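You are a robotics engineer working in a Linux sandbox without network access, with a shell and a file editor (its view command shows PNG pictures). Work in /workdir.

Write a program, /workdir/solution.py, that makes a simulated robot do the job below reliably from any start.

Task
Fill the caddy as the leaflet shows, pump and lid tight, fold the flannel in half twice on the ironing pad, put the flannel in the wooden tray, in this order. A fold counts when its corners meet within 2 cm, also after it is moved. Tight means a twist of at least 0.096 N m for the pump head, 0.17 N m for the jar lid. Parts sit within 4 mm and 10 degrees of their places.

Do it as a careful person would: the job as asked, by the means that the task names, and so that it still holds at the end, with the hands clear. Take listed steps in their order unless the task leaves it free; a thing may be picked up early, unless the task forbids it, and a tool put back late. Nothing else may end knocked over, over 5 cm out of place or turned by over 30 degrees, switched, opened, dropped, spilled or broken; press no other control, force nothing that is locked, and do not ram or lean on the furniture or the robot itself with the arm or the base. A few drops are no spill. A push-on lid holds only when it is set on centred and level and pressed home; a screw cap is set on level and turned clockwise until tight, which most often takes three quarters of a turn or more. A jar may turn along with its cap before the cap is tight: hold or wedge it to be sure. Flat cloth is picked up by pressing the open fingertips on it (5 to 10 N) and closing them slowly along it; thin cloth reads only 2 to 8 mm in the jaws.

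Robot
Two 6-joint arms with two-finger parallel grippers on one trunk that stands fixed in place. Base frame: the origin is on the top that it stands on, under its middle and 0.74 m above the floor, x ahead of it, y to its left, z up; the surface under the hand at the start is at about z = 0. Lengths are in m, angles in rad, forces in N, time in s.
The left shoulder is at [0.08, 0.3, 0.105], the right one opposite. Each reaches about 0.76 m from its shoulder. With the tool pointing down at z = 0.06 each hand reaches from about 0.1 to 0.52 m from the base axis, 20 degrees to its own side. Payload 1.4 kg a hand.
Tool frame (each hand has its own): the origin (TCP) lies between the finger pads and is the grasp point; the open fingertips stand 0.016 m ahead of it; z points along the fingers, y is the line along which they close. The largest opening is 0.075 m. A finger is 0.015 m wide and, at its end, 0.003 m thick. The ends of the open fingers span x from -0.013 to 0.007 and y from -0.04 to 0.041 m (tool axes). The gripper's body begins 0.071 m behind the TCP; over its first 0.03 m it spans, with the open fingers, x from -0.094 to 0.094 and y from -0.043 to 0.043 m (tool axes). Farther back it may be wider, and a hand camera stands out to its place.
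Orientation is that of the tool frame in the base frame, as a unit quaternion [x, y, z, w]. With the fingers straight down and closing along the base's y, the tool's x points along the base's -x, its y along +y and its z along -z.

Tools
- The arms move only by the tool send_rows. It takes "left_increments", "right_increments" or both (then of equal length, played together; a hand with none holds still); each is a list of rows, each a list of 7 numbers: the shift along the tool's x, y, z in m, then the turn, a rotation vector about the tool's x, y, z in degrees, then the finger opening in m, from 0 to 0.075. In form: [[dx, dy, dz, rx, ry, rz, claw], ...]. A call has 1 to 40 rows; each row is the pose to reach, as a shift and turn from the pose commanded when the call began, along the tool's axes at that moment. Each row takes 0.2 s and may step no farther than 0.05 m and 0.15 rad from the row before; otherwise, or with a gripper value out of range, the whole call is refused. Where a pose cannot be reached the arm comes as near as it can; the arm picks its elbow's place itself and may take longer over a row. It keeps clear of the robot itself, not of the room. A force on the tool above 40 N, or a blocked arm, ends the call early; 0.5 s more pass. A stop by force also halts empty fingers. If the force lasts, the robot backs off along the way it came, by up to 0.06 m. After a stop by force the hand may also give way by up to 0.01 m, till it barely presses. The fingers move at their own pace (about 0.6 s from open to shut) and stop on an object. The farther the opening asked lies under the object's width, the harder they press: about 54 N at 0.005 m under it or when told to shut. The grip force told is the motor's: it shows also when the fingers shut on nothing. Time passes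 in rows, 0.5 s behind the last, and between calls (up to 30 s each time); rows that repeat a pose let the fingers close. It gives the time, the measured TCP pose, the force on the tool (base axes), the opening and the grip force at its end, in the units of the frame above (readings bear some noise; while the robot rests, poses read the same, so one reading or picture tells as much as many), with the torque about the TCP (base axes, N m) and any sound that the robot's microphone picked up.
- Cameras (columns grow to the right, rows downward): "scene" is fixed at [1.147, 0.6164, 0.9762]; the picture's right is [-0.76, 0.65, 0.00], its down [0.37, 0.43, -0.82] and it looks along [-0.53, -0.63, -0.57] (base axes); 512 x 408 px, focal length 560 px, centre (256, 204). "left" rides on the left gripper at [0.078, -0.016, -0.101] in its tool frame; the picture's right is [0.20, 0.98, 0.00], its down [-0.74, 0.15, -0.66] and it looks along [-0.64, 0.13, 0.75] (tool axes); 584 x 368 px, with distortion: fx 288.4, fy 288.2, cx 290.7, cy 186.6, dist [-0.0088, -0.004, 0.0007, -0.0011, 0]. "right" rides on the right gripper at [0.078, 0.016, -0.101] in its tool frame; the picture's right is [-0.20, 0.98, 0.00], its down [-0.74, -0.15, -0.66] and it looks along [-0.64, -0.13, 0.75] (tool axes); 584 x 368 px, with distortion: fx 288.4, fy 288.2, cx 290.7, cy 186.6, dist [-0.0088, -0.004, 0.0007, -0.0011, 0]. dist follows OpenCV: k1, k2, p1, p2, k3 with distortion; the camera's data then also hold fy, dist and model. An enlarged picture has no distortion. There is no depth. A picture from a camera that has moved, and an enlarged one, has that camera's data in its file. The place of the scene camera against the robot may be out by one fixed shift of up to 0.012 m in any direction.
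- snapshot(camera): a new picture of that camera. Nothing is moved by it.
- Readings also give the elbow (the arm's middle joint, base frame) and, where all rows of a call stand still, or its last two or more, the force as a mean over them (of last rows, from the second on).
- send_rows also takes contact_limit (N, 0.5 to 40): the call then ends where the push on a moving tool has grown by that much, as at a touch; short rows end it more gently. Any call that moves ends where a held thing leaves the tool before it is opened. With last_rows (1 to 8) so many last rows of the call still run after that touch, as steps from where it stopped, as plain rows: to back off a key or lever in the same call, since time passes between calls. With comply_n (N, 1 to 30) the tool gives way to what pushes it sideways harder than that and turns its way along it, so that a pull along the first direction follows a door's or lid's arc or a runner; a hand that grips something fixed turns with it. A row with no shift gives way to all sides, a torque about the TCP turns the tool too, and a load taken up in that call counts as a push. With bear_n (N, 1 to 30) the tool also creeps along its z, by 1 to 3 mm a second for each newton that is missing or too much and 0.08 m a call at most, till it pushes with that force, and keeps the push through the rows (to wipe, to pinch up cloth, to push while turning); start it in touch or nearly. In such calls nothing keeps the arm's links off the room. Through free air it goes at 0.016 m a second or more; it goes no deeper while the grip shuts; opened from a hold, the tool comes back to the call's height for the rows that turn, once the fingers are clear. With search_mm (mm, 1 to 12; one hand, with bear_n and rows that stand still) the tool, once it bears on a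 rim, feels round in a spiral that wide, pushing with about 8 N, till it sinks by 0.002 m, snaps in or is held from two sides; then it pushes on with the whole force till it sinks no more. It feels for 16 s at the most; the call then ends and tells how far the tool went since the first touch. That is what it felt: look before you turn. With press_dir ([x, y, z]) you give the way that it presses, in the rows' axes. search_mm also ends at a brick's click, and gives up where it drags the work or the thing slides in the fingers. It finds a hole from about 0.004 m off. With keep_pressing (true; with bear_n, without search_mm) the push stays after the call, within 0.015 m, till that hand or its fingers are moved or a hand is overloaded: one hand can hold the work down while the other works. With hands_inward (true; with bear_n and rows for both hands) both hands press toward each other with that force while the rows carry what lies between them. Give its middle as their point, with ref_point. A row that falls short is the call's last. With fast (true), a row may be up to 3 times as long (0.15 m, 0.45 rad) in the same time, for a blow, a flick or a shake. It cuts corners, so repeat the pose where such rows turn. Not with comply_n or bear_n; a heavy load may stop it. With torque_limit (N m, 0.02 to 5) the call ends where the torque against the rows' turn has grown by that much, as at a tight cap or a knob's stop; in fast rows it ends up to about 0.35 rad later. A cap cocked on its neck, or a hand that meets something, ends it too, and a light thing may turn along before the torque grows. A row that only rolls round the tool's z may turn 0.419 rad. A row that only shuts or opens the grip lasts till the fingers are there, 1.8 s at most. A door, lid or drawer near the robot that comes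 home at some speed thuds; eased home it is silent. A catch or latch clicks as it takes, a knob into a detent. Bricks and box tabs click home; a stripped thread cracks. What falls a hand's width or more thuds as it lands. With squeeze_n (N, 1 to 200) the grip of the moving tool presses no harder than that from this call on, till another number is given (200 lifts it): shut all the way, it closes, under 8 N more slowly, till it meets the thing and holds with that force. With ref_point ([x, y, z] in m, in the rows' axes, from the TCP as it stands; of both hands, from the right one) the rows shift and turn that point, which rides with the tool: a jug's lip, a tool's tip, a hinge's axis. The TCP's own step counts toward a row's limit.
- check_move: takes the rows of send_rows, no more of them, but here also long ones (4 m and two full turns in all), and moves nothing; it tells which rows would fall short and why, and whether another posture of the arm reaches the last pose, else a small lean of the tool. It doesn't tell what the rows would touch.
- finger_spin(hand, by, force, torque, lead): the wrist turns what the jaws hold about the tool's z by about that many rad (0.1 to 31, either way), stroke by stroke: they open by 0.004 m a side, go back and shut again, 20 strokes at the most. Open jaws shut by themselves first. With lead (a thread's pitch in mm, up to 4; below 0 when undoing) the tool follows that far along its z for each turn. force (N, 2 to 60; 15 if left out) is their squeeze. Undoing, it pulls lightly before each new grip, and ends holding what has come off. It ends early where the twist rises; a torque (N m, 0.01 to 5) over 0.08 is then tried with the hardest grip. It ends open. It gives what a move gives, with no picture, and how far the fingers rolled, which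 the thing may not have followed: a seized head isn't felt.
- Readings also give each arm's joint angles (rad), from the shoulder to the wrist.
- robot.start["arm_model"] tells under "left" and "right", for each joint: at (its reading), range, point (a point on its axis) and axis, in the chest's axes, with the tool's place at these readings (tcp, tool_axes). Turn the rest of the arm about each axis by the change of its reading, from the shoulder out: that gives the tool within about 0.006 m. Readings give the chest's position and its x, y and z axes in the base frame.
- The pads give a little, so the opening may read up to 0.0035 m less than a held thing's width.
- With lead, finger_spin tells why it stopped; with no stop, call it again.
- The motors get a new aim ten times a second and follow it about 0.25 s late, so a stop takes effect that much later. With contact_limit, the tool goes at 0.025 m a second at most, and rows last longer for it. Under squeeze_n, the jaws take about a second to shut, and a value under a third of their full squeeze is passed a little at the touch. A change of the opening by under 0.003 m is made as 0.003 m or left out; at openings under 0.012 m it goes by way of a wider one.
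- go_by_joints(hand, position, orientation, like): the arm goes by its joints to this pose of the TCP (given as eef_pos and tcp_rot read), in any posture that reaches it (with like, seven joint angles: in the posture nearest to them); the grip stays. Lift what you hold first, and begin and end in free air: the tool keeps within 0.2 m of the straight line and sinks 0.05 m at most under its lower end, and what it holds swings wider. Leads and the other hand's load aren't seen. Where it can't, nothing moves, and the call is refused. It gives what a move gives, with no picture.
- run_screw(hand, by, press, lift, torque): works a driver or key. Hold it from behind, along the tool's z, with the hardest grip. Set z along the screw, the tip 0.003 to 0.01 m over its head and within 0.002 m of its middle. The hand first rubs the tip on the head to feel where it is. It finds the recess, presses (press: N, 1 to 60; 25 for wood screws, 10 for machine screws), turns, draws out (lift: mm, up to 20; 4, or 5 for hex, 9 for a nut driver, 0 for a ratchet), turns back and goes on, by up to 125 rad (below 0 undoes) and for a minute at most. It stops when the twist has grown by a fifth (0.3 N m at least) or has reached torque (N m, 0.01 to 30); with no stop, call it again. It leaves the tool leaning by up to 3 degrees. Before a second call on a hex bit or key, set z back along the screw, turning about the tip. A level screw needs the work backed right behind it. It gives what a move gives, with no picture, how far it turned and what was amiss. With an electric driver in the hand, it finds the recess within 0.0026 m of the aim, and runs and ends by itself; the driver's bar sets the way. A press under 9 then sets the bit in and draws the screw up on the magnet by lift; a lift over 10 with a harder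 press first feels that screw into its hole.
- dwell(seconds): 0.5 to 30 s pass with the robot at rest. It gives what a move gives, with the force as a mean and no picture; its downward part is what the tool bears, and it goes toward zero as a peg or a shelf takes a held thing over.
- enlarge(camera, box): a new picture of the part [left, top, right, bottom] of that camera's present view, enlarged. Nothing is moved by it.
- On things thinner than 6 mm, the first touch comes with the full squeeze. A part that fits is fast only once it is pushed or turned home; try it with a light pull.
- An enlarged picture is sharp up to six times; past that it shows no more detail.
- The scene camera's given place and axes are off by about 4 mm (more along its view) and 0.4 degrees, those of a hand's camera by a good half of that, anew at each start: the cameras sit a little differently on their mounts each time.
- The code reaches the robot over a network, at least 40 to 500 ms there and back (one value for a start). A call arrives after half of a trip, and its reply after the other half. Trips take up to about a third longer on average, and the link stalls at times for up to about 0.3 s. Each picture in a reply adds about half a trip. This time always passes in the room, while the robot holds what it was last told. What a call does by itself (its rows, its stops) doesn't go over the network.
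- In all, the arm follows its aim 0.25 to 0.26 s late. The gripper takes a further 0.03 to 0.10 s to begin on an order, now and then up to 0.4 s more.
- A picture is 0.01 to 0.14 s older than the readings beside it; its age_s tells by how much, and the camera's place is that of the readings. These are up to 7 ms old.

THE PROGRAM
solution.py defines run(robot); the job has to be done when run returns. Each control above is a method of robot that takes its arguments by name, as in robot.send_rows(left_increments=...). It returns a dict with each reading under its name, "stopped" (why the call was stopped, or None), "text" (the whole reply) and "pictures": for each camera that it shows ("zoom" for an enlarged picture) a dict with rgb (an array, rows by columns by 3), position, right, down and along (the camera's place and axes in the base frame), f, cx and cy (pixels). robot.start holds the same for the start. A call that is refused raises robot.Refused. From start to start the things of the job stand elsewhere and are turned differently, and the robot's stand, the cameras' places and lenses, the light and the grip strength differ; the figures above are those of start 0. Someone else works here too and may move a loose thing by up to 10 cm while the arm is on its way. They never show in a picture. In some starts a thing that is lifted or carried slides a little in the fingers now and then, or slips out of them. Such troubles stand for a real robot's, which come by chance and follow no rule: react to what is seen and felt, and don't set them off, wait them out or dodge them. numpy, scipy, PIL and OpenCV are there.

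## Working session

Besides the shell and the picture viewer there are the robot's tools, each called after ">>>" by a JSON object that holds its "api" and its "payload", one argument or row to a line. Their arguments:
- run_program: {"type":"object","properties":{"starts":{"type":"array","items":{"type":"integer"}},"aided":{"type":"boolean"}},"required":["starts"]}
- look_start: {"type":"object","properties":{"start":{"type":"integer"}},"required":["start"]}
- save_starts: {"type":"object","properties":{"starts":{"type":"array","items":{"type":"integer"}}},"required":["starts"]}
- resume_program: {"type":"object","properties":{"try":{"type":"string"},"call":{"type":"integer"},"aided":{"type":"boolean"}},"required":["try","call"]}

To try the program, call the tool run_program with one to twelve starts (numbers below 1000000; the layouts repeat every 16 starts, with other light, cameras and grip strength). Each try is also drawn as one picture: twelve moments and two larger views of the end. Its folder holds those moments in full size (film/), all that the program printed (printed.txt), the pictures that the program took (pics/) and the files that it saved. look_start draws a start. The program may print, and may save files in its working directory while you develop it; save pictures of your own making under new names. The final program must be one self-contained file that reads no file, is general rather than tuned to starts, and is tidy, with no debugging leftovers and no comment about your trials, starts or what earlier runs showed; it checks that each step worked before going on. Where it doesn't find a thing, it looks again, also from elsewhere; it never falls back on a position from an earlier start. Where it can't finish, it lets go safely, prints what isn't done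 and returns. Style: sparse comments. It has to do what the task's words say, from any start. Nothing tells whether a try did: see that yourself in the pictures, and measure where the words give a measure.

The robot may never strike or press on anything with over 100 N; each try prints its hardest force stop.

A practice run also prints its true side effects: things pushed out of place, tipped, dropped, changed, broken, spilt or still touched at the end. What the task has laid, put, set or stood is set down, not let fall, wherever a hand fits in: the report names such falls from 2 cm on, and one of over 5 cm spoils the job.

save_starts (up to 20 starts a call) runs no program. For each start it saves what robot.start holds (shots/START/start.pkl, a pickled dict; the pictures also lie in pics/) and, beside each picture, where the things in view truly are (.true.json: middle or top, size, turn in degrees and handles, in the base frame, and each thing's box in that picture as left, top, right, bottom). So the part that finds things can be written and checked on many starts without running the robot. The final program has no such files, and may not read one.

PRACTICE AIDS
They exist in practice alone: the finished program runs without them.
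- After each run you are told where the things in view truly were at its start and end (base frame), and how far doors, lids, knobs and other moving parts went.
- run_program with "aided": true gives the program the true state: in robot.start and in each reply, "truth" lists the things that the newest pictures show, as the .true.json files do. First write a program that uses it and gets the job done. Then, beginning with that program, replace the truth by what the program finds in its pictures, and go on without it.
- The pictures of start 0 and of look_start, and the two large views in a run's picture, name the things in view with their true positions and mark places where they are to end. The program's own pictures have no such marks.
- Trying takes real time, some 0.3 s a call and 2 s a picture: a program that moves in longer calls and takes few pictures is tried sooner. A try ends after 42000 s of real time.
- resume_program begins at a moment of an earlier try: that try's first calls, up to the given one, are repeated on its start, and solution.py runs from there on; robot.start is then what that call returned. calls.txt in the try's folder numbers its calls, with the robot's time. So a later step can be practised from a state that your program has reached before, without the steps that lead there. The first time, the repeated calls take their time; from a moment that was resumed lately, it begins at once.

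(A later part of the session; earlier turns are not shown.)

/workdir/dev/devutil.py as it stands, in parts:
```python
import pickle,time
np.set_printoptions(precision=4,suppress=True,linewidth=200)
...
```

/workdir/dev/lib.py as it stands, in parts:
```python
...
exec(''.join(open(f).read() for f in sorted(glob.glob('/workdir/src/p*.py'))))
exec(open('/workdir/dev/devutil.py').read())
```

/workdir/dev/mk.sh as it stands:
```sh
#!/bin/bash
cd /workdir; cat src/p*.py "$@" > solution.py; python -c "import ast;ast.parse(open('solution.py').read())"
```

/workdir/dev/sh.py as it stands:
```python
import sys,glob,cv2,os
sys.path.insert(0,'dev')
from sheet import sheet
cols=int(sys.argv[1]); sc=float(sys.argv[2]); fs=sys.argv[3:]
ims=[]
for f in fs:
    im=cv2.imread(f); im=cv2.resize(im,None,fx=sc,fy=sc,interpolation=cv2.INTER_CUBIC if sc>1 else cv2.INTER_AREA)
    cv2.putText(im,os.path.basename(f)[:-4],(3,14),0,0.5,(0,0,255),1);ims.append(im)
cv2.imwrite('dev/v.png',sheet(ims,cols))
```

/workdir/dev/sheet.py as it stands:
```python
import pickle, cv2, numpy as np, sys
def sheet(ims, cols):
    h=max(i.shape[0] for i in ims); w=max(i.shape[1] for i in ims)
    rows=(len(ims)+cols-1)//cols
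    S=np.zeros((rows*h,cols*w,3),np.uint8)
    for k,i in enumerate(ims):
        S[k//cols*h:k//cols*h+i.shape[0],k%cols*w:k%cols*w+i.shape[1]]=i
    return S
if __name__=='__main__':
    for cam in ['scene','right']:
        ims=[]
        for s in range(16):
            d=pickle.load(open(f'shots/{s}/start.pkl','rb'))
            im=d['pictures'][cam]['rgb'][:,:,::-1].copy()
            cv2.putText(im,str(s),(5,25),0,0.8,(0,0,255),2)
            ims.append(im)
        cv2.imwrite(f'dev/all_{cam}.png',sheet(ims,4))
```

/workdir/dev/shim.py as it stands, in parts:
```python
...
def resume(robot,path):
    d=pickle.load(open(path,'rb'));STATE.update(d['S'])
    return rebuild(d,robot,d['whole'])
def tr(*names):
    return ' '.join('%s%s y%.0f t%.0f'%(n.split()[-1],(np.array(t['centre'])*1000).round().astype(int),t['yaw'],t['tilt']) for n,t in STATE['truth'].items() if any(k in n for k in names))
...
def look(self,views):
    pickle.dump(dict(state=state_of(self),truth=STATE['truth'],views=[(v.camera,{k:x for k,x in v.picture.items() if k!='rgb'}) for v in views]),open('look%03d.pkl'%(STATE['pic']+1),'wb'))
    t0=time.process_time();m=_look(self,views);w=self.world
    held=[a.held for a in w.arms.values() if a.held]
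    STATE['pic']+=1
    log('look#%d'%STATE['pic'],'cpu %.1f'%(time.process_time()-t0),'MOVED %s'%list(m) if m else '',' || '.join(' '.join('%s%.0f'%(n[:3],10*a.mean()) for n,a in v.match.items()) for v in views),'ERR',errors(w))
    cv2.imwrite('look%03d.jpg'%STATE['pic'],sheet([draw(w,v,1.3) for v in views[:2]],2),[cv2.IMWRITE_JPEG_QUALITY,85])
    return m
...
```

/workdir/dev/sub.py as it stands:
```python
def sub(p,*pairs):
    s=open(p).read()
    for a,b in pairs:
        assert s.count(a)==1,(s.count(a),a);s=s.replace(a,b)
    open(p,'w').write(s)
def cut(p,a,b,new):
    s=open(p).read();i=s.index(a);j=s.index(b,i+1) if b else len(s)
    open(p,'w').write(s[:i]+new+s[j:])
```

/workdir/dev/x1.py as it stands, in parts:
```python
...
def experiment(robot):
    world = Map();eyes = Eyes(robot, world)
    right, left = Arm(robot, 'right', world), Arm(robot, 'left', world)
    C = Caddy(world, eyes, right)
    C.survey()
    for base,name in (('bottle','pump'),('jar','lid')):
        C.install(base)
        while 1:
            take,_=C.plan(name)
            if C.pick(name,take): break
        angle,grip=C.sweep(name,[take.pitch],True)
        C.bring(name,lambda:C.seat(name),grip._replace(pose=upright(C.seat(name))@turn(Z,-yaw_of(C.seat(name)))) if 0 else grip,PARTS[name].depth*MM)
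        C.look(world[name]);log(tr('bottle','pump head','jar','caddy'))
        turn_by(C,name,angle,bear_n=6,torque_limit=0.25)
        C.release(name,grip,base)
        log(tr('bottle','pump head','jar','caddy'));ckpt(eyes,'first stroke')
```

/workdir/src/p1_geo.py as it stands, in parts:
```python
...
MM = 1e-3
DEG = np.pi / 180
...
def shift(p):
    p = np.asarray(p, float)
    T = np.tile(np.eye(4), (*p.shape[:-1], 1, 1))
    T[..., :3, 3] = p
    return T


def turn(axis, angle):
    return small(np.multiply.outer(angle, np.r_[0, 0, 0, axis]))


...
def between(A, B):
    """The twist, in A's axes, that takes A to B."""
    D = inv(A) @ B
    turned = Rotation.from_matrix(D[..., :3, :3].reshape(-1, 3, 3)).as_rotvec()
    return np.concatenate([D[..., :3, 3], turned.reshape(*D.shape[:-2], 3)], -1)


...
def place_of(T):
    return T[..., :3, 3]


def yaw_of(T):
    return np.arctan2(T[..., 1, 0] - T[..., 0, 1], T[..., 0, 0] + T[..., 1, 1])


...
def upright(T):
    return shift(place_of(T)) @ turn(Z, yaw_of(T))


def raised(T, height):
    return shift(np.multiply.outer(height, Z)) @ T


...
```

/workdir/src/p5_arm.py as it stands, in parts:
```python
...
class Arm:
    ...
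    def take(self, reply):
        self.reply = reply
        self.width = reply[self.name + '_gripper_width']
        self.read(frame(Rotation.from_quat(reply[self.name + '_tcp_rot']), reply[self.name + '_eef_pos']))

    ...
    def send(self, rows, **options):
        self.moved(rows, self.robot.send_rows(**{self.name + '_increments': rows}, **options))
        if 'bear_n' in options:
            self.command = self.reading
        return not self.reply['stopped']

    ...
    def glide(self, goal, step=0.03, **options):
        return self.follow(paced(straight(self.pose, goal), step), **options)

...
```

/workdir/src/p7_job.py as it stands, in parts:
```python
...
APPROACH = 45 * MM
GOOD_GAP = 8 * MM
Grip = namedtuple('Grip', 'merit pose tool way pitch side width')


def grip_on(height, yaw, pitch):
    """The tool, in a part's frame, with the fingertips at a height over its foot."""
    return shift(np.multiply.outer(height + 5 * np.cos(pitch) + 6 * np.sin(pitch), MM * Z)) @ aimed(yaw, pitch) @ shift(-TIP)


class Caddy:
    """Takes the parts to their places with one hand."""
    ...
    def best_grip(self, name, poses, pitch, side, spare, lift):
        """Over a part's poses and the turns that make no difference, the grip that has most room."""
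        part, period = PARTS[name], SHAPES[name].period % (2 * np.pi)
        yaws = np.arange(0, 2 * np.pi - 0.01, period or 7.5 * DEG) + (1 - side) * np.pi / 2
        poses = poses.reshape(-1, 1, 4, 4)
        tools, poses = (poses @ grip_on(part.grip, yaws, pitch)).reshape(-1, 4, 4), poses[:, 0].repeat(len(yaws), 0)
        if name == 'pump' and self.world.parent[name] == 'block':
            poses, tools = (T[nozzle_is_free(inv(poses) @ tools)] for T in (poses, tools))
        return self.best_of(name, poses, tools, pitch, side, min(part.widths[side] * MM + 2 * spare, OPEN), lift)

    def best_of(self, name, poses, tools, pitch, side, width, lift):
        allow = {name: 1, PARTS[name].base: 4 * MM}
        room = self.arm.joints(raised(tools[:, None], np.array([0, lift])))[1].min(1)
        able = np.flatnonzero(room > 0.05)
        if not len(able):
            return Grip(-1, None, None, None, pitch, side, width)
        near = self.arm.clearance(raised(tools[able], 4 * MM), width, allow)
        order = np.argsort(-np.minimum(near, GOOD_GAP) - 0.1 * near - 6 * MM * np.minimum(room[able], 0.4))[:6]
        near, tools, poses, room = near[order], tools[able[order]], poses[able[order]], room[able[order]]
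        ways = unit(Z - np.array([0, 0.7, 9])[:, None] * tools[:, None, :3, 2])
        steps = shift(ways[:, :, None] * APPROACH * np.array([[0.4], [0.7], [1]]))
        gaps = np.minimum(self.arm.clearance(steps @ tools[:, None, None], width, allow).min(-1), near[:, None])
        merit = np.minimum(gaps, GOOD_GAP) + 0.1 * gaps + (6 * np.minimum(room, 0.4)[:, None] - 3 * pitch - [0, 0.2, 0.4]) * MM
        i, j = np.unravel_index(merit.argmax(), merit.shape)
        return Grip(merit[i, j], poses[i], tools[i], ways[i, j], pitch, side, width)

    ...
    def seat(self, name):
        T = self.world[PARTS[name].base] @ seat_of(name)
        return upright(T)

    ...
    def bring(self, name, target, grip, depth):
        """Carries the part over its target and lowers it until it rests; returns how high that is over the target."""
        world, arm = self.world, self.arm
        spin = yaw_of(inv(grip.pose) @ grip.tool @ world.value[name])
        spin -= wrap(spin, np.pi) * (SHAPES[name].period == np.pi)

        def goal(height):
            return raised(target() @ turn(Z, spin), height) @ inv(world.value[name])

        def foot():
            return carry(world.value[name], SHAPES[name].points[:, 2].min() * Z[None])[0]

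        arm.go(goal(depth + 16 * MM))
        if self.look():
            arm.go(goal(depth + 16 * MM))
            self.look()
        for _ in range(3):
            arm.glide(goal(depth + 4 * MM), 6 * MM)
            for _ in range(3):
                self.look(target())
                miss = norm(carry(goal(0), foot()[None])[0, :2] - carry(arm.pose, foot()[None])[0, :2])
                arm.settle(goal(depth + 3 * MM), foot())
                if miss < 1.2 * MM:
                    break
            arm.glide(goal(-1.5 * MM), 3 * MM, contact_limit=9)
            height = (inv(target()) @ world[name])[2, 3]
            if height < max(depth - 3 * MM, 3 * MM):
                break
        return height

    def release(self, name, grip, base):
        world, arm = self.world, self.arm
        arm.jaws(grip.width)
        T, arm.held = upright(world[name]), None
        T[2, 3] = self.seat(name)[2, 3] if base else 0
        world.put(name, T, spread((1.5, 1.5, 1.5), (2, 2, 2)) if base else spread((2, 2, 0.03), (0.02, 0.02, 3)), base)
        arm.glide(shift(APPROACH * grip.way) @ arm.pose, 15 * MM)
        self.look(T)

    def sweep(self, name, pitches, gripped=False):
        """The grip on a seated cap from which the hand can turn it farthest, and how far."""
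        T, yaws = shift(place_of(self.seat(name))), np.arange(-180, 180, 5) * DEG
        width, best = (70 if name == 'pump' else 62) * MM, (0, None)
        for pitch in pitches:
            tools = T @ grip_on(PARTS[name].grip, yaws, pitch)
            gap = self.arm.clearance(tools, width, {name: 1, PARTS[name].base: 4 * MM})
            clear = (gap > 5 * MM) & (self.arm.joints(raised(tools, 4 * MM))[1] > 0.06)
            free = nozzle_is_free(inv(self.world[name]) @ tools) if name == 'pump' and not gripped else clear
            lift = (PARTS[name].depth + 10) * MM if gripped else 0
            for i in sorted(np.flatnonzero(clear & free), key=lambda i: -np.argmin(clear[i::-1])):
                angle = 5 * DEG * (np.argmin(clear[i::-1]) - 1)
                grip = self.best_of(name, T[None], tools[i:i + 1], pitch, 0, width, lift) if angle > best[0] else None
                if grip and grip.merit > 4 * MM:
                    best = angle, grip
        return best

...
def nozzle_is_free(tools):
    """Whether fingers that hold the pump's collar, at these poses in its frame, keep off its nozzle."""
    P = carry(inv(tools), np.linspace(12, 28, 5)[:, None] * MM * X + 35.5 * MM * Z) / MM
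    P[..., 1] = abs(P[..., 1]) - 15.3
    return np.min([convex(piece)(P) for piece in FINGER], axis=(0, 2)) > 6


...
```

```bash
cd /workdir && python - <<'E'
import sys; sys.path.insert(0,'dev')
from sub import sub,cut
sub('src/p7_job.py',
("'merit pose tool way pitch side width'","'merit tool way pitch side width'"),
("""        poses = poses.reshape(-1, 1, 4, 4)
        tools, poses = (poses @ grip_on(part.grip, yaws, pitch)).reshape(-1, 4, 4), poses[:, 0].repeat(len(yaws), 0)
""","""        tools = (poses.reshape(-1, 1, 4, 4) @ grip_on(part.grip, yaws, pitch)).reshape(-1, 4, 4)
"""),
("            poses, tools = (T[nozzle_is_free(inv(poses) @ tools)] for T in (poses, tools))","            tools = tools[nozzle_is_free(inv(poses) @ tools)]"),
("self.best_of(name, poses, tools,","self.best_of(name, tools,"),("def best_of(self, name, poses, tools,","def best_of(self, name, tools,"),
("Grip(-1, None, None, None,","Grip(-1, None, None,"),
("near, tools, poses, room = near[order], tools[able[order]], poses[able[order]], room[able[order]]","near, tools, room = near[order], tools[able[order]], room[able[order]]"),
("Grip(merit[i, j], poses[i], tools[i]","Grip(merit[i, j], tools[i]"),
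("self.best_of(name, T[None], tools[i:i + 1]","self.best_of(name, tools[i:i + 1]"),
("yaw_of(inv(grip.pose) @ grip.tool","yaw_of(inv(target()) @ grip.tool"),
("        T[2, 3] = self.seat(name)[2, 3] if base else 0\n","        T[2, 3] = max(self.seat(name)[2, 3], T[2, 3] * (name in CAPS)) if base else 0\n"),
("GOOD_GAP = 8 * MM\n","GOOD_GAP = 8 * MM\nCAPS = {'pump': 0.096, 'lid': 0.17}\n"))
sub('dev/x1.py',("grip._replace(pose=upright(C.seat(name))@turn(Z,-yaw_of(C.seat(name)))) if 0 else grip","grip"))
sub('dev/devutil.py',("import pickle,time","import pickle,time,glob"))
E
dev/mk.sh dev/devutil.py dev/shim.py dev/x1.py
```

```text
(no output)
```

>>> {"api": "run_program", "payload": {
  "starts": [1,3],
  "aided": true
}}

```text
start 1: the program ran to its end; ended at 216 s after 187 calls; force stops 0; side effects: none; picture: runs/009_start1/film.png
truly, at the start (base frame, m): dispenser bottle middle [0.283, -0.778, 0.049], turned 113.0 degrees; hand cream jar middle [0.275, -0.604, 0.021], turned 82.0 degrees; tealight holder middle [0.37, -0.695, 0.017], turned 90.0 degrees; red tealight middle [0.434, -0.636, 0.008], turned 73.0 degrees; amber glass shade middle [0.367, -0.556, 0.028], turned 75.0 degrees; soap dish middle [0.455, -0.785, 0.008], turned 179.0 degrees; slatted soap rest middle [0.285, -0.522, 0.008], turned 90.0 degrees; honey soap middle [0.448, -0.557, 0.011], turned -158.0 degrees; pump head middle [0.301, -0.697, 0.051], turned 98.0 degrees; jar lid middle [0.382, -0.774, 0.007], turned 91.0 degrees; flannel middle [0.297, -0.3, 0.025], its own corners [[0.462, -0.425, 0.026], [0.424, -0.146, 0.027], [0.142, -0.18, 0.025], [0.181, -0.459, 0.025]], 100% lying open; ironing pad top [0.299, -0.301, 0.022], turned 95.0 degrees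; wooden tray top [0.23, 0.028, 0.005], turned 89.0 degrees; bamboo caddy middle [0.18, -0.665, 0.009], turned 90.0 degrees; caddy leaflet middle [-0.06, -0.607, 0.133], turned 81.0 degrees; pump block middle [0.295, -0.698, 0.027], turned 98.0 degrees
truly, at the end (base frame, m): dispenser bottle middle [0.181, -0.768, 0.055], turned 109.0 degrees; hand cream jar middle [0.18, -0.703, 0.027], turned 101.0 degrees; tealight holder middle [0.37, -0.695, 0.017], turned 90.0 degrees; red tealight middle [0.434, -0.636, 0.008], turned 73.0 degrees; amber glass shade middle [0.367, -0.556, 0.028], turned 75.0 degrees; soap dish middle [0.455, -0.785, 0.008], turned 179.0 degrees; slatted soap rest middle [0.285, -0.522, 0.008], turned 90.0 degrees; honey soap middle [0.448, -0.557, 0.011], turned -158.0 degrees; pump head middle [0.176, -0.775, 0.097], turned -43.0 degrees; jar lid middle [0.18, -0.703, 0.049], turned 44.0 degrees; flannel middle [0.297, -0.3, 0.025], its own corners [[0.462, -0.425, 0.026], [0.424, -0.146, 0.027], [0.142, -0.18, 0.025], [0.181, -0.459, 0.025]], 100% lying open; ironing pad top [0.299, -0.301, 0.022], turned 95.0 degrees; wooden tray top [0.23, 0.028, 0.005], turned 89.0 degrees; bamboo caddy middle [0.18, -0.665, 0.009], turned 90.0 degrees; pump block middle [0.295, -0.696, 0.027], turned 98.0 degrees; caddy leaflet middle [-0.06, -0.607, 0.133], turned 81.0 degrees

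start 3: the program ran to its end; ended at 296 s after 214 calls; force stops 0; side effects: none; picture: runs/009_start3/film.png
truly, at the start (base frame, m): dispenser bottle middle [0.351, -0.719, 0.049], turned 86.0 degrees; hand cream jar middle [0.326, -0.539, 0.021], turned 94.0 degrees; tealight holder middle [0.42, -0.645, 0.017], turned 90.0 degrees; red tealight middle [0.42, -0.585, 0.008], turned 90.0 degrees; amber glass shade middle [0.429, -0.517, 0.028], turned 86.0 degrees; soap dish middle [0.497, -0.669, 0.008], turned 178.0 degrees; slatted soap rest middle [0.345, -0.467, 0.008], turned 88.0 degrees; honey soap middle [0.505, -0.552, 0.011], turned 168.0 degrees; pump head middle [0.342, -0.618, 0.051], turned 81.0 degrees; jar lid middle [0.448, -0.753, 0.007], turned 89.0 degrees; flannel middle [0.293, -0.262, 0.025], its own corners [[0.444, -0.402, 0.026], [0.434, -0.121, 0.027], [0.15, -0.127, 0.025], [0.16, -0.408, 0.025]], 100% lying open; ironing pad top [0.294, -0.263, 0.022], turned 90.0 degrees; wooden tray top [0.255, 0.064, 0.005], turned 81.0 degrees; bamboo caddy middle [0.23, -0.615, 0.009], turned 90.0 degrees; pump block middle [0.336, -0.617, 0.027], turned 81.0 degrees; caddy leaflet middle [-0.015, -0.64, 0.133], turned 81.0 degrees
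truly, at the end (base frame, m): dispenser bottle middle [0.093, -0.728, 0.024], turned 170.0 degrees; hand cream jar middle [0.171, -0.71, 0.027], turned 59.0 degrees; tealight holder middle [0.42, -0.645, 0.017], turned 90.0 degrees; red tealight middle [0.42, -0.585, 0.008], turned 90.0 degrees; amber glass shade middle [0.429, -0.517, 0.028], turned 86.0 degrees; soap dish middle [0.497, -0.669, 0.008], turned 178.0 degrees; slatted soap rest middle [0.345, -0.467, 0.008], turned 88.0 degrees; honey soap middle [0.505, -0.552, 0.011], turned 168.0 degrees; pump head middle [0.3, -0.79, 0.044], turned -1.0 degrees; jar lid middle [0.171, -0.71, 0.049], turned -60.0 degrees; flannel middle [0.293, -0.262, 0.025], its own corners [[0.444, -0.402, 0.026], [0.434, -0.121, 0.027], [0.15, -0.127, 0.025], [0.16, -0.408, 0.025]], 100% lying open; ironing pad top [0.294, -0.263, 0.022], turned 90.0 degrees; wooden tray top [0.255, 0.064, 0.005], turned 81.0 degrees; bamboo caddy middle [0.173, -0.675, 0.009], turned 90.0 degrees; pump block middle [0.335, -0.616, 0.027], turned 81.0 degrees; caddy leaflet middle [-0.016, -0.64, 0.133], turned 81.0 degrees
```

```bash
cd /workdir; for s in 1 3; do echo == $s; grep -E "^\[[0-9]+ [0-9]+\] (<|TURNED|CKPT|bottle|look.*MOVED)|contact|bear|squeeze|Trouble" runs/009_start$s/log.txt | grep -v -E "< (install|release|survey)" | cut -c1-260; done
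```

```text
== 1
[7 12] < find_nozzle 0.16711255346543435 cpu 0.8
[7 12] CKPT 7 survey
[7 12] < plan Grip(m11.4 pitch22 yaw-105 side0 way[0. 0. 1.]) None cpu 0.2
[18 29]    send_rows 2 {'squeeze_n': 40} r p[ 262.1 -797.9   78.6] F[0.  0.3 1.2] M[ 0.01 -0.07  0.03] w49.0 g36  
[18 29] < grasp True cpu 1.9
[47 55]    send_rows 8 {'contact_limit': 9} r p[ 155.4 -785.1   85.9] F[-0.1 -1.   1.2] M[ 0.12 -0.04 -0.03] w49.0 g36  
[47 55] < bring 0.0003237461434155266 cpu 1.1
[47 55] CKPT 47 bring
[51 58] CKPT 51 install
[51 58] < plan Grip(m8.6 pitch38 yaw-15 side0 way[0. 0. 1.]) None cpu 0.1
[61 72]    send_rows 2 {'squeeze_n': 35} r p[ 269.  -717.8   91.9] F[ 1.4  0.3 -0.5] M[ 0.01  0.03 -0.02] w30.2 g31  
[61 72] < grasp True cpu 0.8
[62 74] < sweep 2.443460952792061 Grip(m8.6 pitch38 yaw-15 side0 way[0. 0. 1.]) cpu 0.0
[68 80] look#13 cpu 3.8 MOVED ['tealight', 'block'] bot7 lid6 dis6 hol6 tea8 soa6 blo10 sha7 pum9 || cad9 bot9 blo10 pum9 lea10 ERR bottle[-6  0 -1] jar[-5  1  0] holder[-5  0 -1] tealight[4 3 0] shade[-6  1 -1] dish[-6  0  0] rest[-6  1  0] soap[-5  1  0] lid
[90 103]    send_rows 23 {'contact_limit': 9} r p[ 147.6 -788.4  180.3] F[-0.7  1.3 -1.5] M[-0.03 -0.01  0.01] w30.2 g31 stopped in row 4 (right hand): the force on the tool changed by as much as was asked; the commanded pose now lies on the row's line, as far
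[90 103] < bring 0.05321522086551739 cpu 5.0
[90 103] CKPT 90 bring
[92 103] bottle[ 180 -767   55] y113 t0 jar[ 275 -604   21] y82 t0 head[ 187 -766  141] y98 t2 lid[ 382 -774    7] y91 t0 caddy[ 180 -665    9] y90 t0 leaflet[ -60 -607  133] y81 t0
[93 111]    send_rows 24 {'bear_n': 6, 'torque_limit': 0.25, 'press_dir': [0.61, 0.14, 0.78]} r p[ 161.6 -786.4  140.2] F[-1.5  4.4  9.2] M[0.32 0.16 0.09] w29.9 g30  
[95 111] TURNED 139 of 140 h 17.7 bottle[ 181 -768   55] y109 t0 jar[ 275 -604   21] y82 t0 head[ 175 -778  101] y-42 t7 lid[ 382 -774    7] y91 t0 caddy[ 180 -665    9] y90 t0 leaflet[ -60 -607  133] y81 t0
[99 117] bottle[ 182 -771   57] y109 t4 jar[ 275 -604   21] y82 t0 head[ 178 -782   98] y-39 t27 lid[ 382 -774    7] y91 t0 caddy[ 180 -665    9] y90 t0 leaflet[ -60 -607  133] y81 t0
[99 117] CKPT 99 first stroke
[99 117] < plan Grip(m11.2 pitch22 yaw-142 side0 way[0. 0. 1.]) None cpu 0.3
[102 124] look#19 cpu 3.2 MOVED ['tealight'] cad10 bot10 res10 hol7 jar6 blo10 pad8 lea9 fin10 || cad9 bot8 lid9 dis9 res10 hol8 tea6 jar9 soa9 blo10 sha8 pum4 pad9 lea10 ERR bottle[-4 -1  6] jar[-5  1  0] holder[-5  0 -1] tealight[-7  2  0] shade[-5  1 -1] di
[102 124] < grasp False cpu 3.3
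[102 124] < plan Grip(m10.8 pitch30 yaw-120 side0 way[0. 0. 1.]) None cpu 0.4
[111 140]    send_rows 2 {'squeeze_n': 40} r p[ 262.9 -613.9   42.8] F[1.5 0.2 1.7] M[ 0.01 -0.01  0.01] w49.1 g36  
[111 140] < grasp True cpu 3.1
[137 164]    send_rows 8 {'contact_limit': 9} r p[ 158.2 -712.8   58.1] F[-0.8 -1.2  0. ] M[ 0.06 -0.01  0.04] w49.1 g36  
[137 164] < bring 0.00197688630361863 cpu 1.5
[137 164] CKPT 137 bring
[141 167] CKPT 141 install
[141 167] < plan Grip(m9.1 pitch30 yaw-82 side0 way[0. 0. 1.]) None cpu 0.3
[152 180]    send_rows 2 {'squeeze_n': 40} r p[ 365.  -788.    46.3] F[-1.6  1.6 -0.5] M[ 0.   -0.01  0.  ] w51.0 g36  
[152 180] < grasp True cpu 0.6
[153 182] < sweep 1.658062789394613 Grip(m7.8 pitch30 yaw-35 side0 way[0. 0. 1.]) cpu 0.0
[178 206]    send_rows 7 {'contact_limit': 9} r p[ 149.3 -721.8   84.1] F[-0.3  0.3  3. ] M[ 0.12 -0.01 -0.01] w51.0 g36  
[178 206] < bring 0.005199239953196683 cpu 1.7
[178 206] CKPT 178 bring
[180 206] bottle[ 181 -767   55] y109 t0 jar[ 180 -702   28] y105 t2 head[ 176 -774   97] y-43 t23 lid[ 180 -701   50] y138 t2 caddy[ 180 -665    9] y90 t0 leaflet[ -60 -607  133] y81 t0
[181 211]    send_rows 16 {'bear_n': 6, 'torque_limit': 0.25, 'press_dir': [0.56, 0.16, 0.81]} r p[ 163.4 -717.4   78.2] F[0.1 0.1 9. ] M[0.14 0.03 0.08] w51.0 g36  
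[183 211] TURNED 94 of 95 h 3.4 bottle[ 181 -768   55] y109 t0 jar[ 180 -703   27] y101 t1 head[ 176 -774   97] y-43 t23 lid[ 180 -703   49] y44 t1 caddy[ 180 -665    9] y90 t0 leaflet[ -60 -607  133] y81 t0
[187 216] bottle[ 181 -768   55] y109 t0 jar[ 180 -703   27] y101 t0 head[ 176 -775   97] y-43 t23 lid[ 180 -703   49] y44 t0 caddy[ 180 -665    9] y90 t0 leaflet[ -60 -607  133] y81 t0
[187 216] CKPT 187 first stroke
== 3
[5 11] look#1 cpu 2.2 MOVED ['pad'] cad9 bot8 lid8 dis8 res10 hol9 tea8 jar8 soa9 blo10 sha8 pum8 pad10 lea9 || cad9 lid8 dis6 res9 hol6 tea2 jar5 soa7 blo9 sha5 pad10 lea9 fin10 ERR bottle[-4  4  0] jar[-2  4  0] holder[-3  3 -1] tealight[-6  6  0] shade[-2  
[7 11] < find_nozzle 0.6796110286094043 cpu 0.5
[7 11] CKPT 7 survey
[7 11] < plan Grip(m11.4 pitch22 yaw-30 side0 way[0. 0. 1.]) None cpu 0.2
[15 27]    send_rows 2 {'squeeze_n': 40} r p[ 346.1 -718.5   58.1] F[-0.6  1.   0.7] M[ 0.    0.04 -0.03] w49.3 g33  
[15 27] < grasp True cpu 0.8
[37 47]    send_rows 9 {'contact_limit': 9} r p[ 230.8 -719.3   76.3] F[ 0.6 -2.   0.7] M[0.01 0.05 0.03] w49.3 g33 stopped in row 9 (right hand): the force on the tool changed by as much as was asked; the commanded pose now lies on the row's line, as far alon
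[60 64]    send_rows 8 {'contact_limit': 9} r p[ 231.  -717.    76.2] F[-0.1  0.6 -1.2] M[0.01 0.02 0.  ] w49.3 g34 stopped in row 8 (right hand): the force on the tool changed by as much as was asked; the commanded pose now lies on the row's line, as far alon
[70 73]    send_rows 8 {'contact_limit': 9} r p[ 231.5 -718.6   76.4] F[-0.4  0.1 -0.3] M[0.02 0.02 0.  ] w49.3 g33 stopped in row 8 (right hand): the force on the tool changed by as much as was asked; the commanded pose now lies on the row's line, as far alon
[70 73] < bring 0.011934295377772363 cpu 1.8
[70 73] CKPT 70 bring
[74 76] CKPT 74 install
[74 76] < plan Grip(m9.8 pitch30 yaw-34 side0 way[0. 0. 1.]) None cpu 0.2
[83 92]    send_rows 2 {'squeeze_n': 35} r p[ 334.6 -616.1   76.2] F[-0.2  0.9  0.4] M[-0.03  0.01 -0.01] w29.8 g33  
[83 92] < grasp True cpu 3.1
[84 94] < sweep 2.2689280275926285 Grip(m9.3 pitch30 yaw-15 side0 way[0. 0. 1.]) cpu 0.0
[90 99] look#16 cpu 2.7 MOVED ['tealight'] bot0 lid6 dis5 hol6 tea7 jar5 soa7 blo10 sha6 pum8 || cad3 bot2 pum6 lea10 ERR bottle[ -3 -53  17] jar[-2  4  0] holder[-2  4 -1] tealight[3 5 0] shade[-2  5 -1] dish[-2  4  0] rest[-2  4  0] soap[-2  5  0] lid[-3  4 
[99 110]    send_rows 23 {'contact_limit': 9} r p[ 223.3 -717.9  168.6] F[-0.4  7.  -4.9] M[-0.05 -0.01 -0.06] w29.8 g33 stopped in row 4 (right hand): the force on the tool changed by as much as was asked; the commanded pose now lies on the row's line, as far
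[99 110] < bring 0.04974810415076207 cpu 6.3
[99 110] CKPT 99 bring
[101 110] bottle[ 229 -661   39] y-1 t102 jar[ 326 -539   21] y94 t0 head[ 232 -717  140] y99 t1 lid[ 448 -753    7] y89 t0 caddy[ 230 -615    9] y90 t0 leaflet[ -15 -640  133] y81 t0
[102 117]    send_rows 22 {'bear_n': 6, 'torque_limit': 0.25, 'press_dir': [0.5, -0.01, 0.87]} r p[ 233.9 -719.1  103.6] F[-1.8  2.4 -1.9] M[-0.05 -0.07  0.04] w29.8 g32  
[104 117] TURNED 129 of 130 h -14.9 bottle[ 229 -661   39] y-1 t102 jar[ 326 -539   21] y94 t0 head[ 227 -723   75] y-31 t1 lid[ 448 -753    7] y89 t0 caddy[ 230 -615    9] y90 t0 leaflet[ -15 -640  133] y81 t0
[108 124] bottle[ 229 -661   39] y-1 t102 jar[ 326 -539   21] y94 t0 head[ 300 -790   44] y-1 t180 lid[ 448 -753    7] y89 t0 caddy[ 230 -615    9] y90 t0 leaflet[ -15 -640  133] y81 t0
[108 124] CKPT 108 first stroke
[108 124] < plan Grip(m12.2 pitch0 yaw52 side0 way[0. 0. 1.]) None cpu 0.3
[117 145]    send_rows 2 {'squeeze_n': 40} r p[ 325.3 -540.7   30.7] F[ 0.5 -0.4  0.3] M[ 0.   -0.02 -0.02] w49.0 g33  
[117 145] < grasp True cpu 2.7
[121 150] look#23 cpu 6.1 MOVED ['tealight'] cad7 bot2 lid6 tea4 jar6 soa2 blo9 sha4 pum2 pad6 || cad4 bot2 lid8 dis7 res10 hol8 tea8 jar3 soa8 blo9 sha7 pum2 pad10 lea10 ERR bottle[ -1 -49  15] jar[-1  6 -1] holder[-2  4 -1] tealight[-5  7  0] shade[-1  5 -1]
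[127 165] look#25 cpu 7.2 MOVED ['caddy'] cad7 bot1 lid6 tea5 jar3 soa1 blo10 sha4 pum1 pad7 || cad8 bot2 jar3 blo10 pum1 ERR bottle[  0 -52  17] jar[-1  5 -5] holder[-2  4 -1] tealight[-5  7  0] shade[-1  5 -1] dish[-1  4  0] rest[-2  4  0] soap[-1  5  0] pum
[143 189] look#27 cpu 5.3 MOVED ['caddy'] cad4 bot2 jar3 blo5 sha10 pad6 || cad6 bot3 jar2 blo10 ERR bottle[ 14 -46  14] jar[  3  10 -10] holder[-2  4 -1] tealight[-5  7  0] shade[-1  5 -1] dish[-1  4  0] rest[-2  4  0] soap[-1  5  0] pump[ 0  0 47] lid[-2  4 
[150 203]    send_rows 8 {'contact_limit': 9} r p[ 162.4 -708.9   43.5] F[ 0.7 -1.5  2.9] M[0.01 0.06 0.02] w49.6 g30  
[150 203] < bring 0.002346861234651115 cpu 27.8
[150 203] CKPT 150 bring
[154 206] CKPT 154 install
[154 206] < plan Grip(m8.7 pitch38 yaw-23 side0 way[0. 0. 1.]) None cpu 0.2
[165 227]    send_rows 2 {'squeeze_n': 40} r p[ 441.7 -752.3   24.1] F[-0.4  2.2 -0.6] M[ 0.02 -0.01 -0.03] w51.2 g35  
[165 227] < grasp True cpu 2.3
[166 229] < sweep 2.1816615649929116 Grip(m9.5 pitch38 yaw-40 side0 way[0. 0. 1.]) cpu 0.0
[176 246]    send_rows 7 {'contact_limit': 9} r p[ 162.2 -697.6   73. ] F[0.3 0.2 4.3] M[0.13 0.04 0.03] w51.8 g35  
[187 260]    send_rows 7 {'contact_limit': 9} r p[ 164.7 -700.4   74.1] F[-0.4  1.1  4.4] M[ 0.11  0.08 -0.01] w51.8 g34  
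[205 278]    send_rows 7 {'contact_limit': 9} r p[ 167.6 -700.3   73.1] F[-0.2 -0.6  5.3] M[-0.01  0.04 -0.05] w51.8 g34  
[205 278] < bring 0.008904065650110544 cpu 19.4
[205 278] CKPT 205 bring
[207 278] bottle[  93 -728   24] y170 t90 jar[ 171 -705   35] y99 t14 head[ 300 -790   44] y-1 t180 lid[ 170 -700   59] y69 t8 caddy[ 170 -662    9] y91 t0 leaflet[ -16 -640  133] y81 t0
[208 288]    send_rows 21 {'bear_n': 6, 'torque_limit': 0.25, 'press_dir': [0.55, 0.0, 0.83]} r p[ 181.6 -718.2   72.9] F[1.  1.2 7.6] M[-0.17 -0.1   0.06] w51.5 g34  
[210 288] TURNED 123 of 125 h 12.1 bottle[  93 -728   24] y170 t90 jar[ 178 -716   40] y62 t11 head[ 300 -790   44] y-1 t180 lid[ 182 -715   61] y-58 t11 caddy[ 173 -675    9] y90 t0 leaflet[ -16 -640  133] y81 t0
[214 296] bottle[  93 -728   24] y170 t90 jar[ 171 -710   27] y59 t0 head[ 300 -790   44] y-1 t180 lid[ 171 -710   49] y-60 t0 caddy[ 173 -675    9] y90 t0 leaflet[ -16 -640  133] y81 t0
[214 296] CKPT 214 first stroke
```

View /workdir/runs/009_start3/film.png

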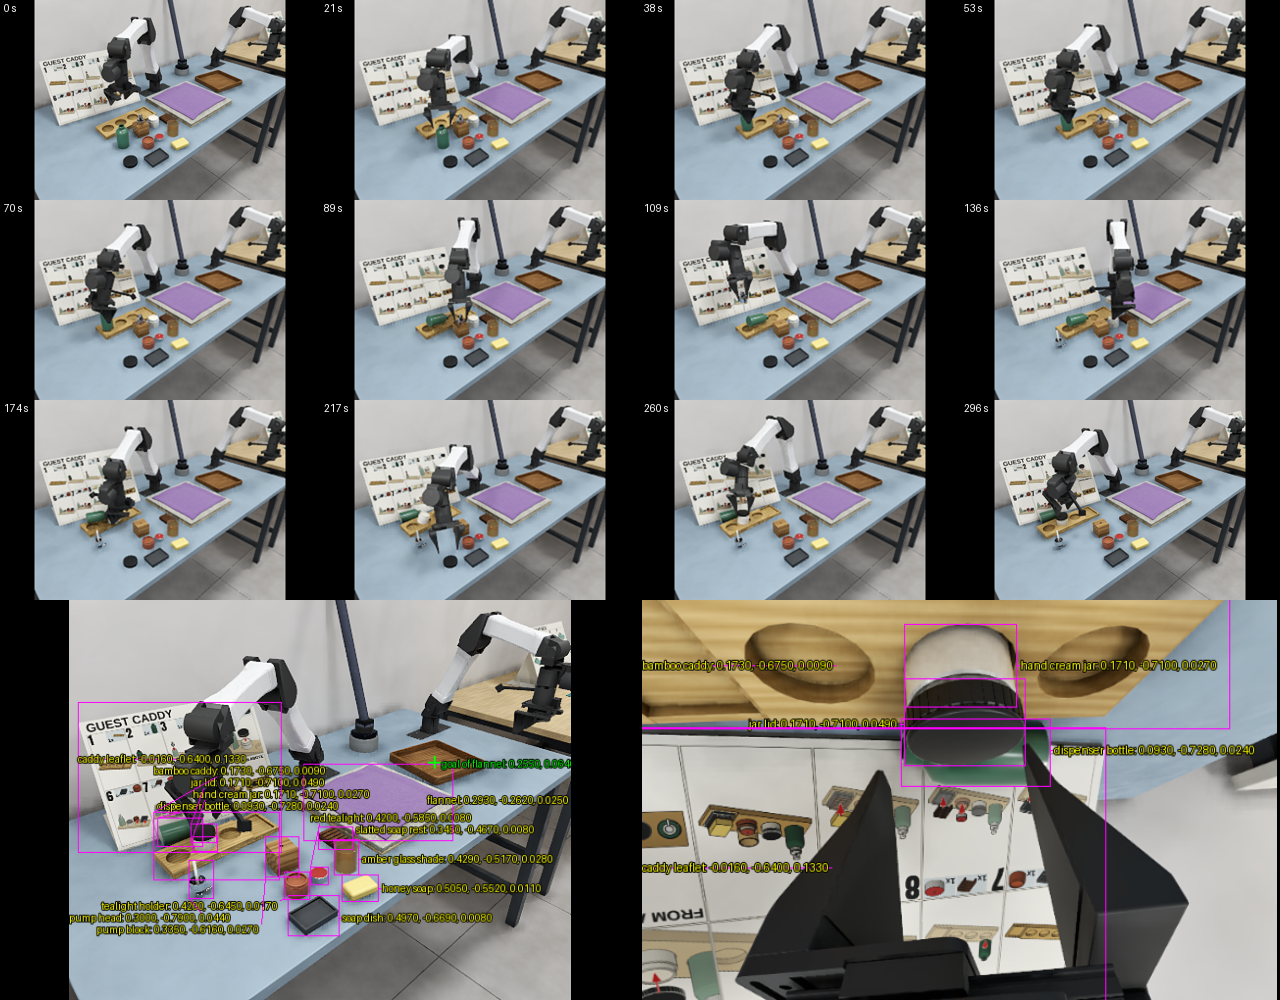

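```bash
cd /workdir && sed -n '/> bring bottle/,/< bring/p' runs/009_start3/log.txt | cut -c1-420 | sed 's/jar\[.*caddy/caddy/' | awk 'NR<32'; grep -n "stopped in row" runs/009_start3/log.txt | head -1 | cut -c100-700
```

```text
[16 28] > bring bottle 0.012
[17 32]    send_rows 16 {} r p[ 232.7 -713.7   85.7] F[ 1.2 -1.9 -1. ] M[ 0.03 -0.02  0.01] w49.3 g33  
[19 32] look#5 cpu 0.3  cad10 bot6 lea9 || cad10 bot9 lid8 dis8 res10 hol9 tea8 jar8 soa9 blo9 sha7 pum8 pad10 lea10 ERR bottle[-4  4  0] caddy[-4  3  0] block[-3  4  0]
[20 34]    send_rows 4 {} r p[ 230.6 -716.8   80.7] F[ 0.2  1.6 -1.6] M[-0.01  0.01  0.  ] w49.3 g34  
[22 34] look#6 cpu 0.1  cad10 bot6 lea10 || cad10 bot10 lea10 ERR bottle[-5  4  0] caddy[-3  3  0] block[-3  4  0]
[23 35]    send_rows 1 {} r p[ 230.3 -719.6   80.3] F[ 3.4 -6.1  0.1] M[ 0.08  0.03 -0.02] w49.3 g33  
[24 36]    send_rows 1 {} r p[ 230.8 -717.5   75.6] F[-2.3  3.8 -2.6] M[-0.05  0.02 -0.05] w49.3 g32  
[25 37]    send_rows 1 {} r p[ 229.8 -718.1   78.7] F[ 0.1  2.  -2.6] M[-0.03  0.01 -0.01] w49.3 g33  
[26 38]    send_rows 1 {} r p[ 231.1 -718.5   79.2] F[ 0.8  1.4 -1.3] M[-0.03 -0.03  0.02] w49.3 g33  
[27 39]    send_rows 1 {} r p[ 229.5 -718.1   79.5] F[ 1.1 -1.5 -1.5] M[ 0.   -0.01 -0.07] w49.3 g34  
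[28 39]    send_rows 1 {} r p[ 231.5 -717.5   79.8] F[-2.7  5.8 -3.4] M[-0.02  0.    0.03] w49.3 g33  
[30 39] look#7 cpu 0.1  cad9 bot7 lea9 || cad10 bot10 lea10 ERR bottle[-4  4  0] caddy[-3  3  0] block[-3  4  0]
[31 41]    send_rows 1 {} r p[ 230.6 -718.8   80.8] F[ 0.3 -0.8 -0.5] M[-0.01 -0.03  0.01] w49.3 g33  
[32 42]    send_rows 1 {} r p[ 230.7 -717.7   78.7] F[ 0.5 -1.8 -1.1] M[ 0.04  0.01 -0.01] w49.3 g33  
[33 42]    send_rows 1 {} r p[ 231.  -717.7   78.5] F[-1.2  2.2 -1.4] M[ 0.01 -0.03 -0.01] w49.3 g33  
[34 43]    send_rows 1 {} r p[ 230.7 -717.8   79.1] F[-0.3 -1.  -1.6] M[0.01 0.04 0.02] w49.3 g32  
[35 44]    send_rows 1 {} r p[ 230.6 -717.8   79. ] F[-0.3  0.7 -1.8] M[ 0.01 -0.02 -0.04] w49.3 g33  
[36 45]    send_rows 1 {} r p[ 231.4 -718.7   82.5] F[-1.4  1.9 -1.8] M[-0.02 -0.05  0.01] w49.3 g33  
[37 47]    send_rows 9 {'contact_limit': 9} r p[ 230.8 -719.3   76.3] F[ 0.6 -2.   0.7] M[0.01 0.05 0.03] w49.3 g33 stopped in row 9 (right hand): the force on the tool changed by as much as was asked; the commanded pose now lies on the row's line, as far along as the tool got stopped in row 9 (right hand): the force on the tool changed by as much as was asked; the commanded pose now lies on the row's line, as far al
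[38 48]    send_rows 2 {} r p[ 230.3 -718.6   76.8] F[-1.9  3.5 -1.9] M[-0.04  0.   -0.01] w49.3 g33  
[40 48] look#8 cpu 0.1  cad10 bot7 lea9 || cad10 bot9 lea10 ERR bottle[-5  3  0] caddy[-3  3  0] block[-3  4  0]
[41 50]    send_rows 1 {} r p[ 232.3 -717.4   78.2] F[ 1.6 -4.2 -0.6] M[-0.02 -0.01  0.04] w49.3 g33  
[42 50]    send_rows 1 {} r p[ 230.6 -717.8   78.2] F[-0.7  1.1 -1.6] M[ 0.    0.03 -0.01] w49.3 g34  
[43 51]    send_rows 1 {} r p[ 231.3 -718.4   79.9] F[-0.3  2.2 -1.9] M[ 0.04 -0.01  0.01] w49.3 g33  
[45 51] look#9 cpu 0.1  cad10 bot7 lea9 || cad10 bot10 lea10 ERR bottle[-4  4  0] caddy[-3  3  0] block[-3  4  0]
[46 52]    send_rows 1 {} r p[ 231.6 -718.4   80.7] F[-0.1 -1.3 -0.4] M[0.04 0.   0.  ] w49.3 g33  
[47 53]    send_rows 1 {} r p[ 230.6 -718.8   80.3] F[ 1.3 -2.6  0.9] M[ 0.07  0.04 -0.05] w49.3 g33  
[48 54]    send_rows 1 {} r p[ 230.6 -717.6   78.5] F[ 0.9 -0.9 -0.4] M[0.   0.04 0.  ] w49.3 g33  
[49 55]    send_rows 1 {} r p[ 232.3 -717.8   79. ] F[ 2.1 -4.6 -0.7] M[0.12 0.01 0.07] w49.3 g33  
[50 56]    send_rows 1 {} r p[ 230.5 -718.5   78.6] F[-0.8  0.3 -0.7] M[ 0.03 -0.02  0.  ] w49.3 g33  
[51 56]    send_rows 1 {} r p[ 230.9 -718.3   78.7] F[-0.2  1.1 -1.7] M[ 0.   -0.02 -0.03] w49.3 g33  
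.05 0.03] w49.3 g33 stopped in row 9 (right hand): the force on the tool changed by as much as was asked; the commanded pose now lies on the row's line, as far along as the tool got stopped in row 9 (right hand): the force on the tool changed by as much as was asked; the commanded pose now lies on the row's line, as far along as the tool got
```

```bash
cd /workdir && python dev/sh.py 1 1.0 runs/009_start3/look006.jpg runs/009_start3/look009.jpg
```

```text
(no output)
```

View /workdir/dev/v.png

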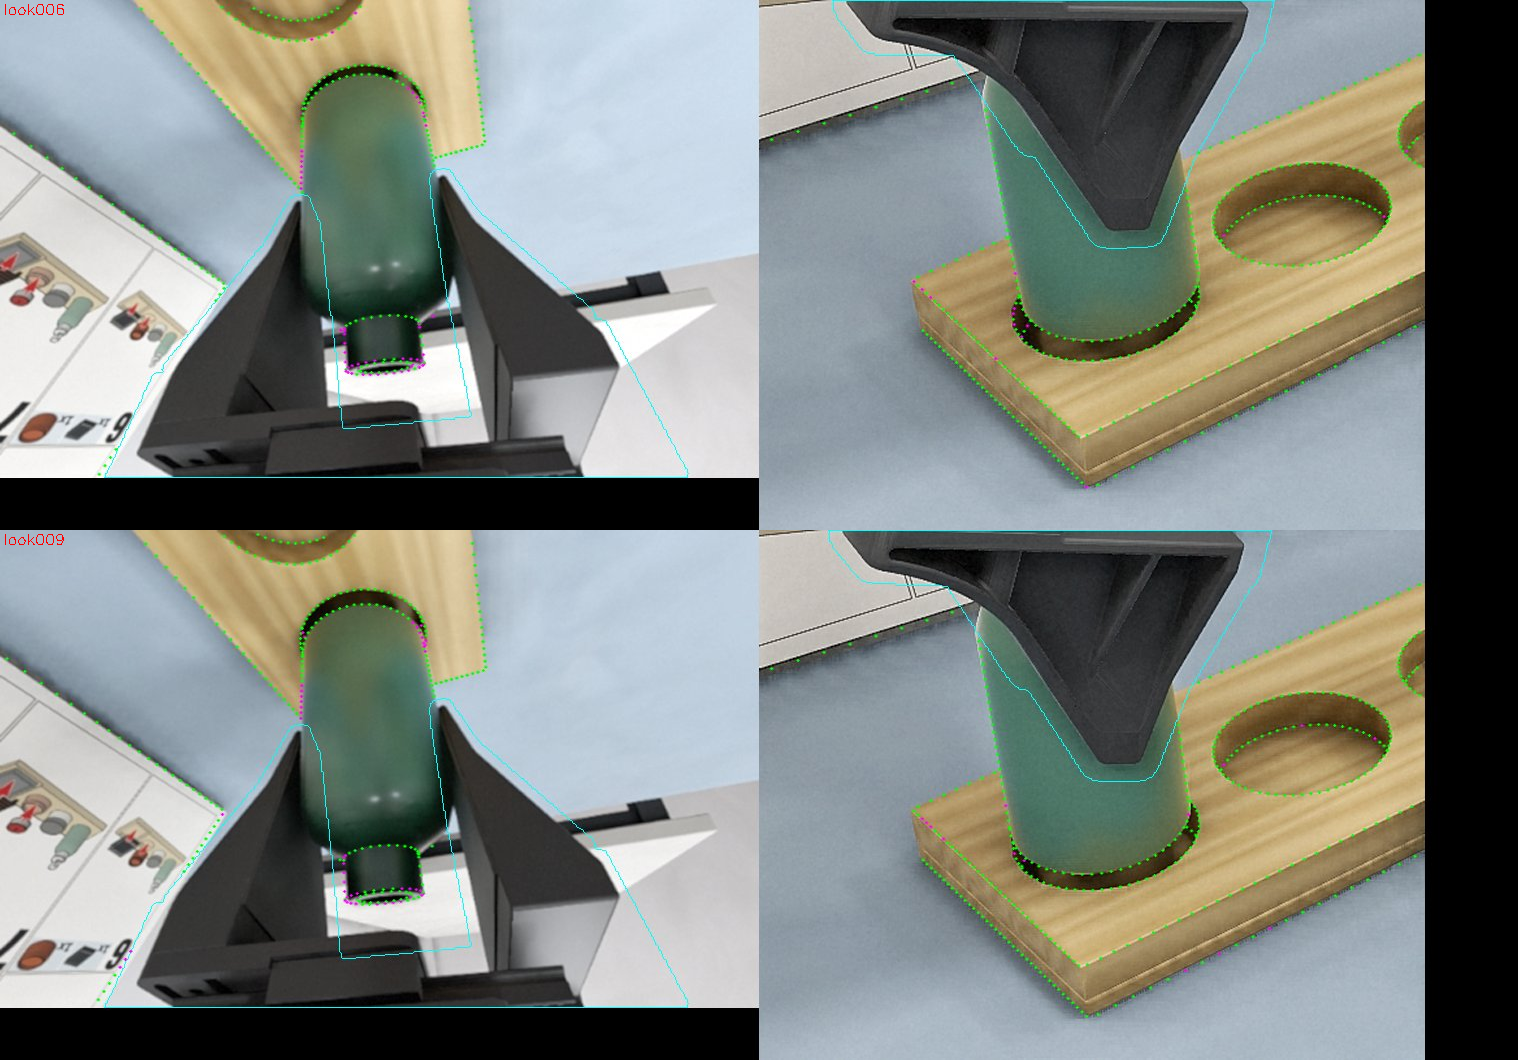

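```bash
cd /workdir && head -3 runs/009_start3/calls.txt; sed -n 68,72p runs/009_start3/calls.txt; cat > dev/x2.py <<'E'
def experiment(robot):
    world,eyes,arm,left=resume(robot,'/workdir/runs/009_start3/ckpt70.pkl')
    C=Caddy(world,eyes,arm)
    arm.glide(raised(arm.pose,.02));C.look(C.seat('bottle'))
    rng=np.random.default_rng(0);out=[]
    base=arm.reading.copy();cmd=[arm.command.copy()]
    def play(offs,**kw):
        P=shift(np.array(offs)*MM)@base
        rows=between(cmd[0],P);rows=np.c_[rows[:,:3],rows[:,3:]/DEG,np.zeros(len(P))].tolist()
        r=robot.send_rows(right_increments=rows,**kw);arm.take(r);cmd[0]=P[-1]
        return between(P[-1],arm.reading),(place_of(arm.reading)-place_of(P[-1]))*1000
    a=np.arange(8)
    V={'one':[[0,0,0]],'slow':None,
       'updown':[[0,0,8],[0,0,5],[0,0,2.5],[0,0,0]],
       'slant':[[5,3,8],[2.5,1.5,5],[1,.6,2.5],[0,0,0]],
       'slantslow':[[5,3,8]]+[[5*t,3*t,8*t] for t in np.linspace(.85,0,7)],
       'spiral':np.c_[np.cos(a*2.4),np.sin(a*2.4),np.cos(a*np.pi)*1.3]*(7-a[:,None])*.5,
       'circle':np.c_[np.cos(a*np.pi/2),np.sin(a*np.pi/2),2+0*a]*(7-a[:,None])*.5}
    for k,v in V.items():
        E=[];d0=np.zeros(3)
        for i in range(12):
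            d=rng.normal(size=3)*[.8,.8,.3]
            E.append(np.r_[play(d+np.array(v) if v is not None else np.linspace(d0,d,7)[1:])[::-1][0]]);d0=d
        E=np.array(E);print(k,'mean',E.mean(0).round(2),'sd',E.std(0).round(2))
    arm.command=cmd[0]
    def goal(h,off=(0,0,0)): return shift(np.array(off)*MM)@raised(shift(place_of(C.seat('bottle')))@turn(Z,yaw_of(world['bottle'])),h)@inv(world.value['bottle'])
    for off in ((2,0,0),(0,-2.5,0),(-2,2,0)):
        arm.glide(goal(.016,off),6*MM);C.look(C.seat('bottle'));arm.glide(goal(.014,off),6*MM)
        t=STATE['t'];arm.send([[0]*7]*2,bear_n=8,search_mm=5,press_dir=(-arm.command[2,:3]).tolist())
        C.look(C.seat('bottle'));print(off,'t %.1f'%(STATE['t']-t),(inv(C.seat('bottle'))@world['bottle'])[:3,3]*1000,tr('bottle','bamboo'),[l for l in arm.reply['text'].split('\n') if not l.startswith(('left','right','time','chest'))])
        arm.glide(raised(arm.pose,.018),6*MM)
E
dev/mk.sh dev/devutil.py dev/shim.py dev/x2.py
```

```text
1 1.2 s enlarge
2 1.9 s enlarge
3 11.3 s send_rows
68 69.8 s send_rows
69 70.6 s send_rows
70 73.0 s send_rows
71 74.3 s send_rows
72 76.2 s send_rows
```

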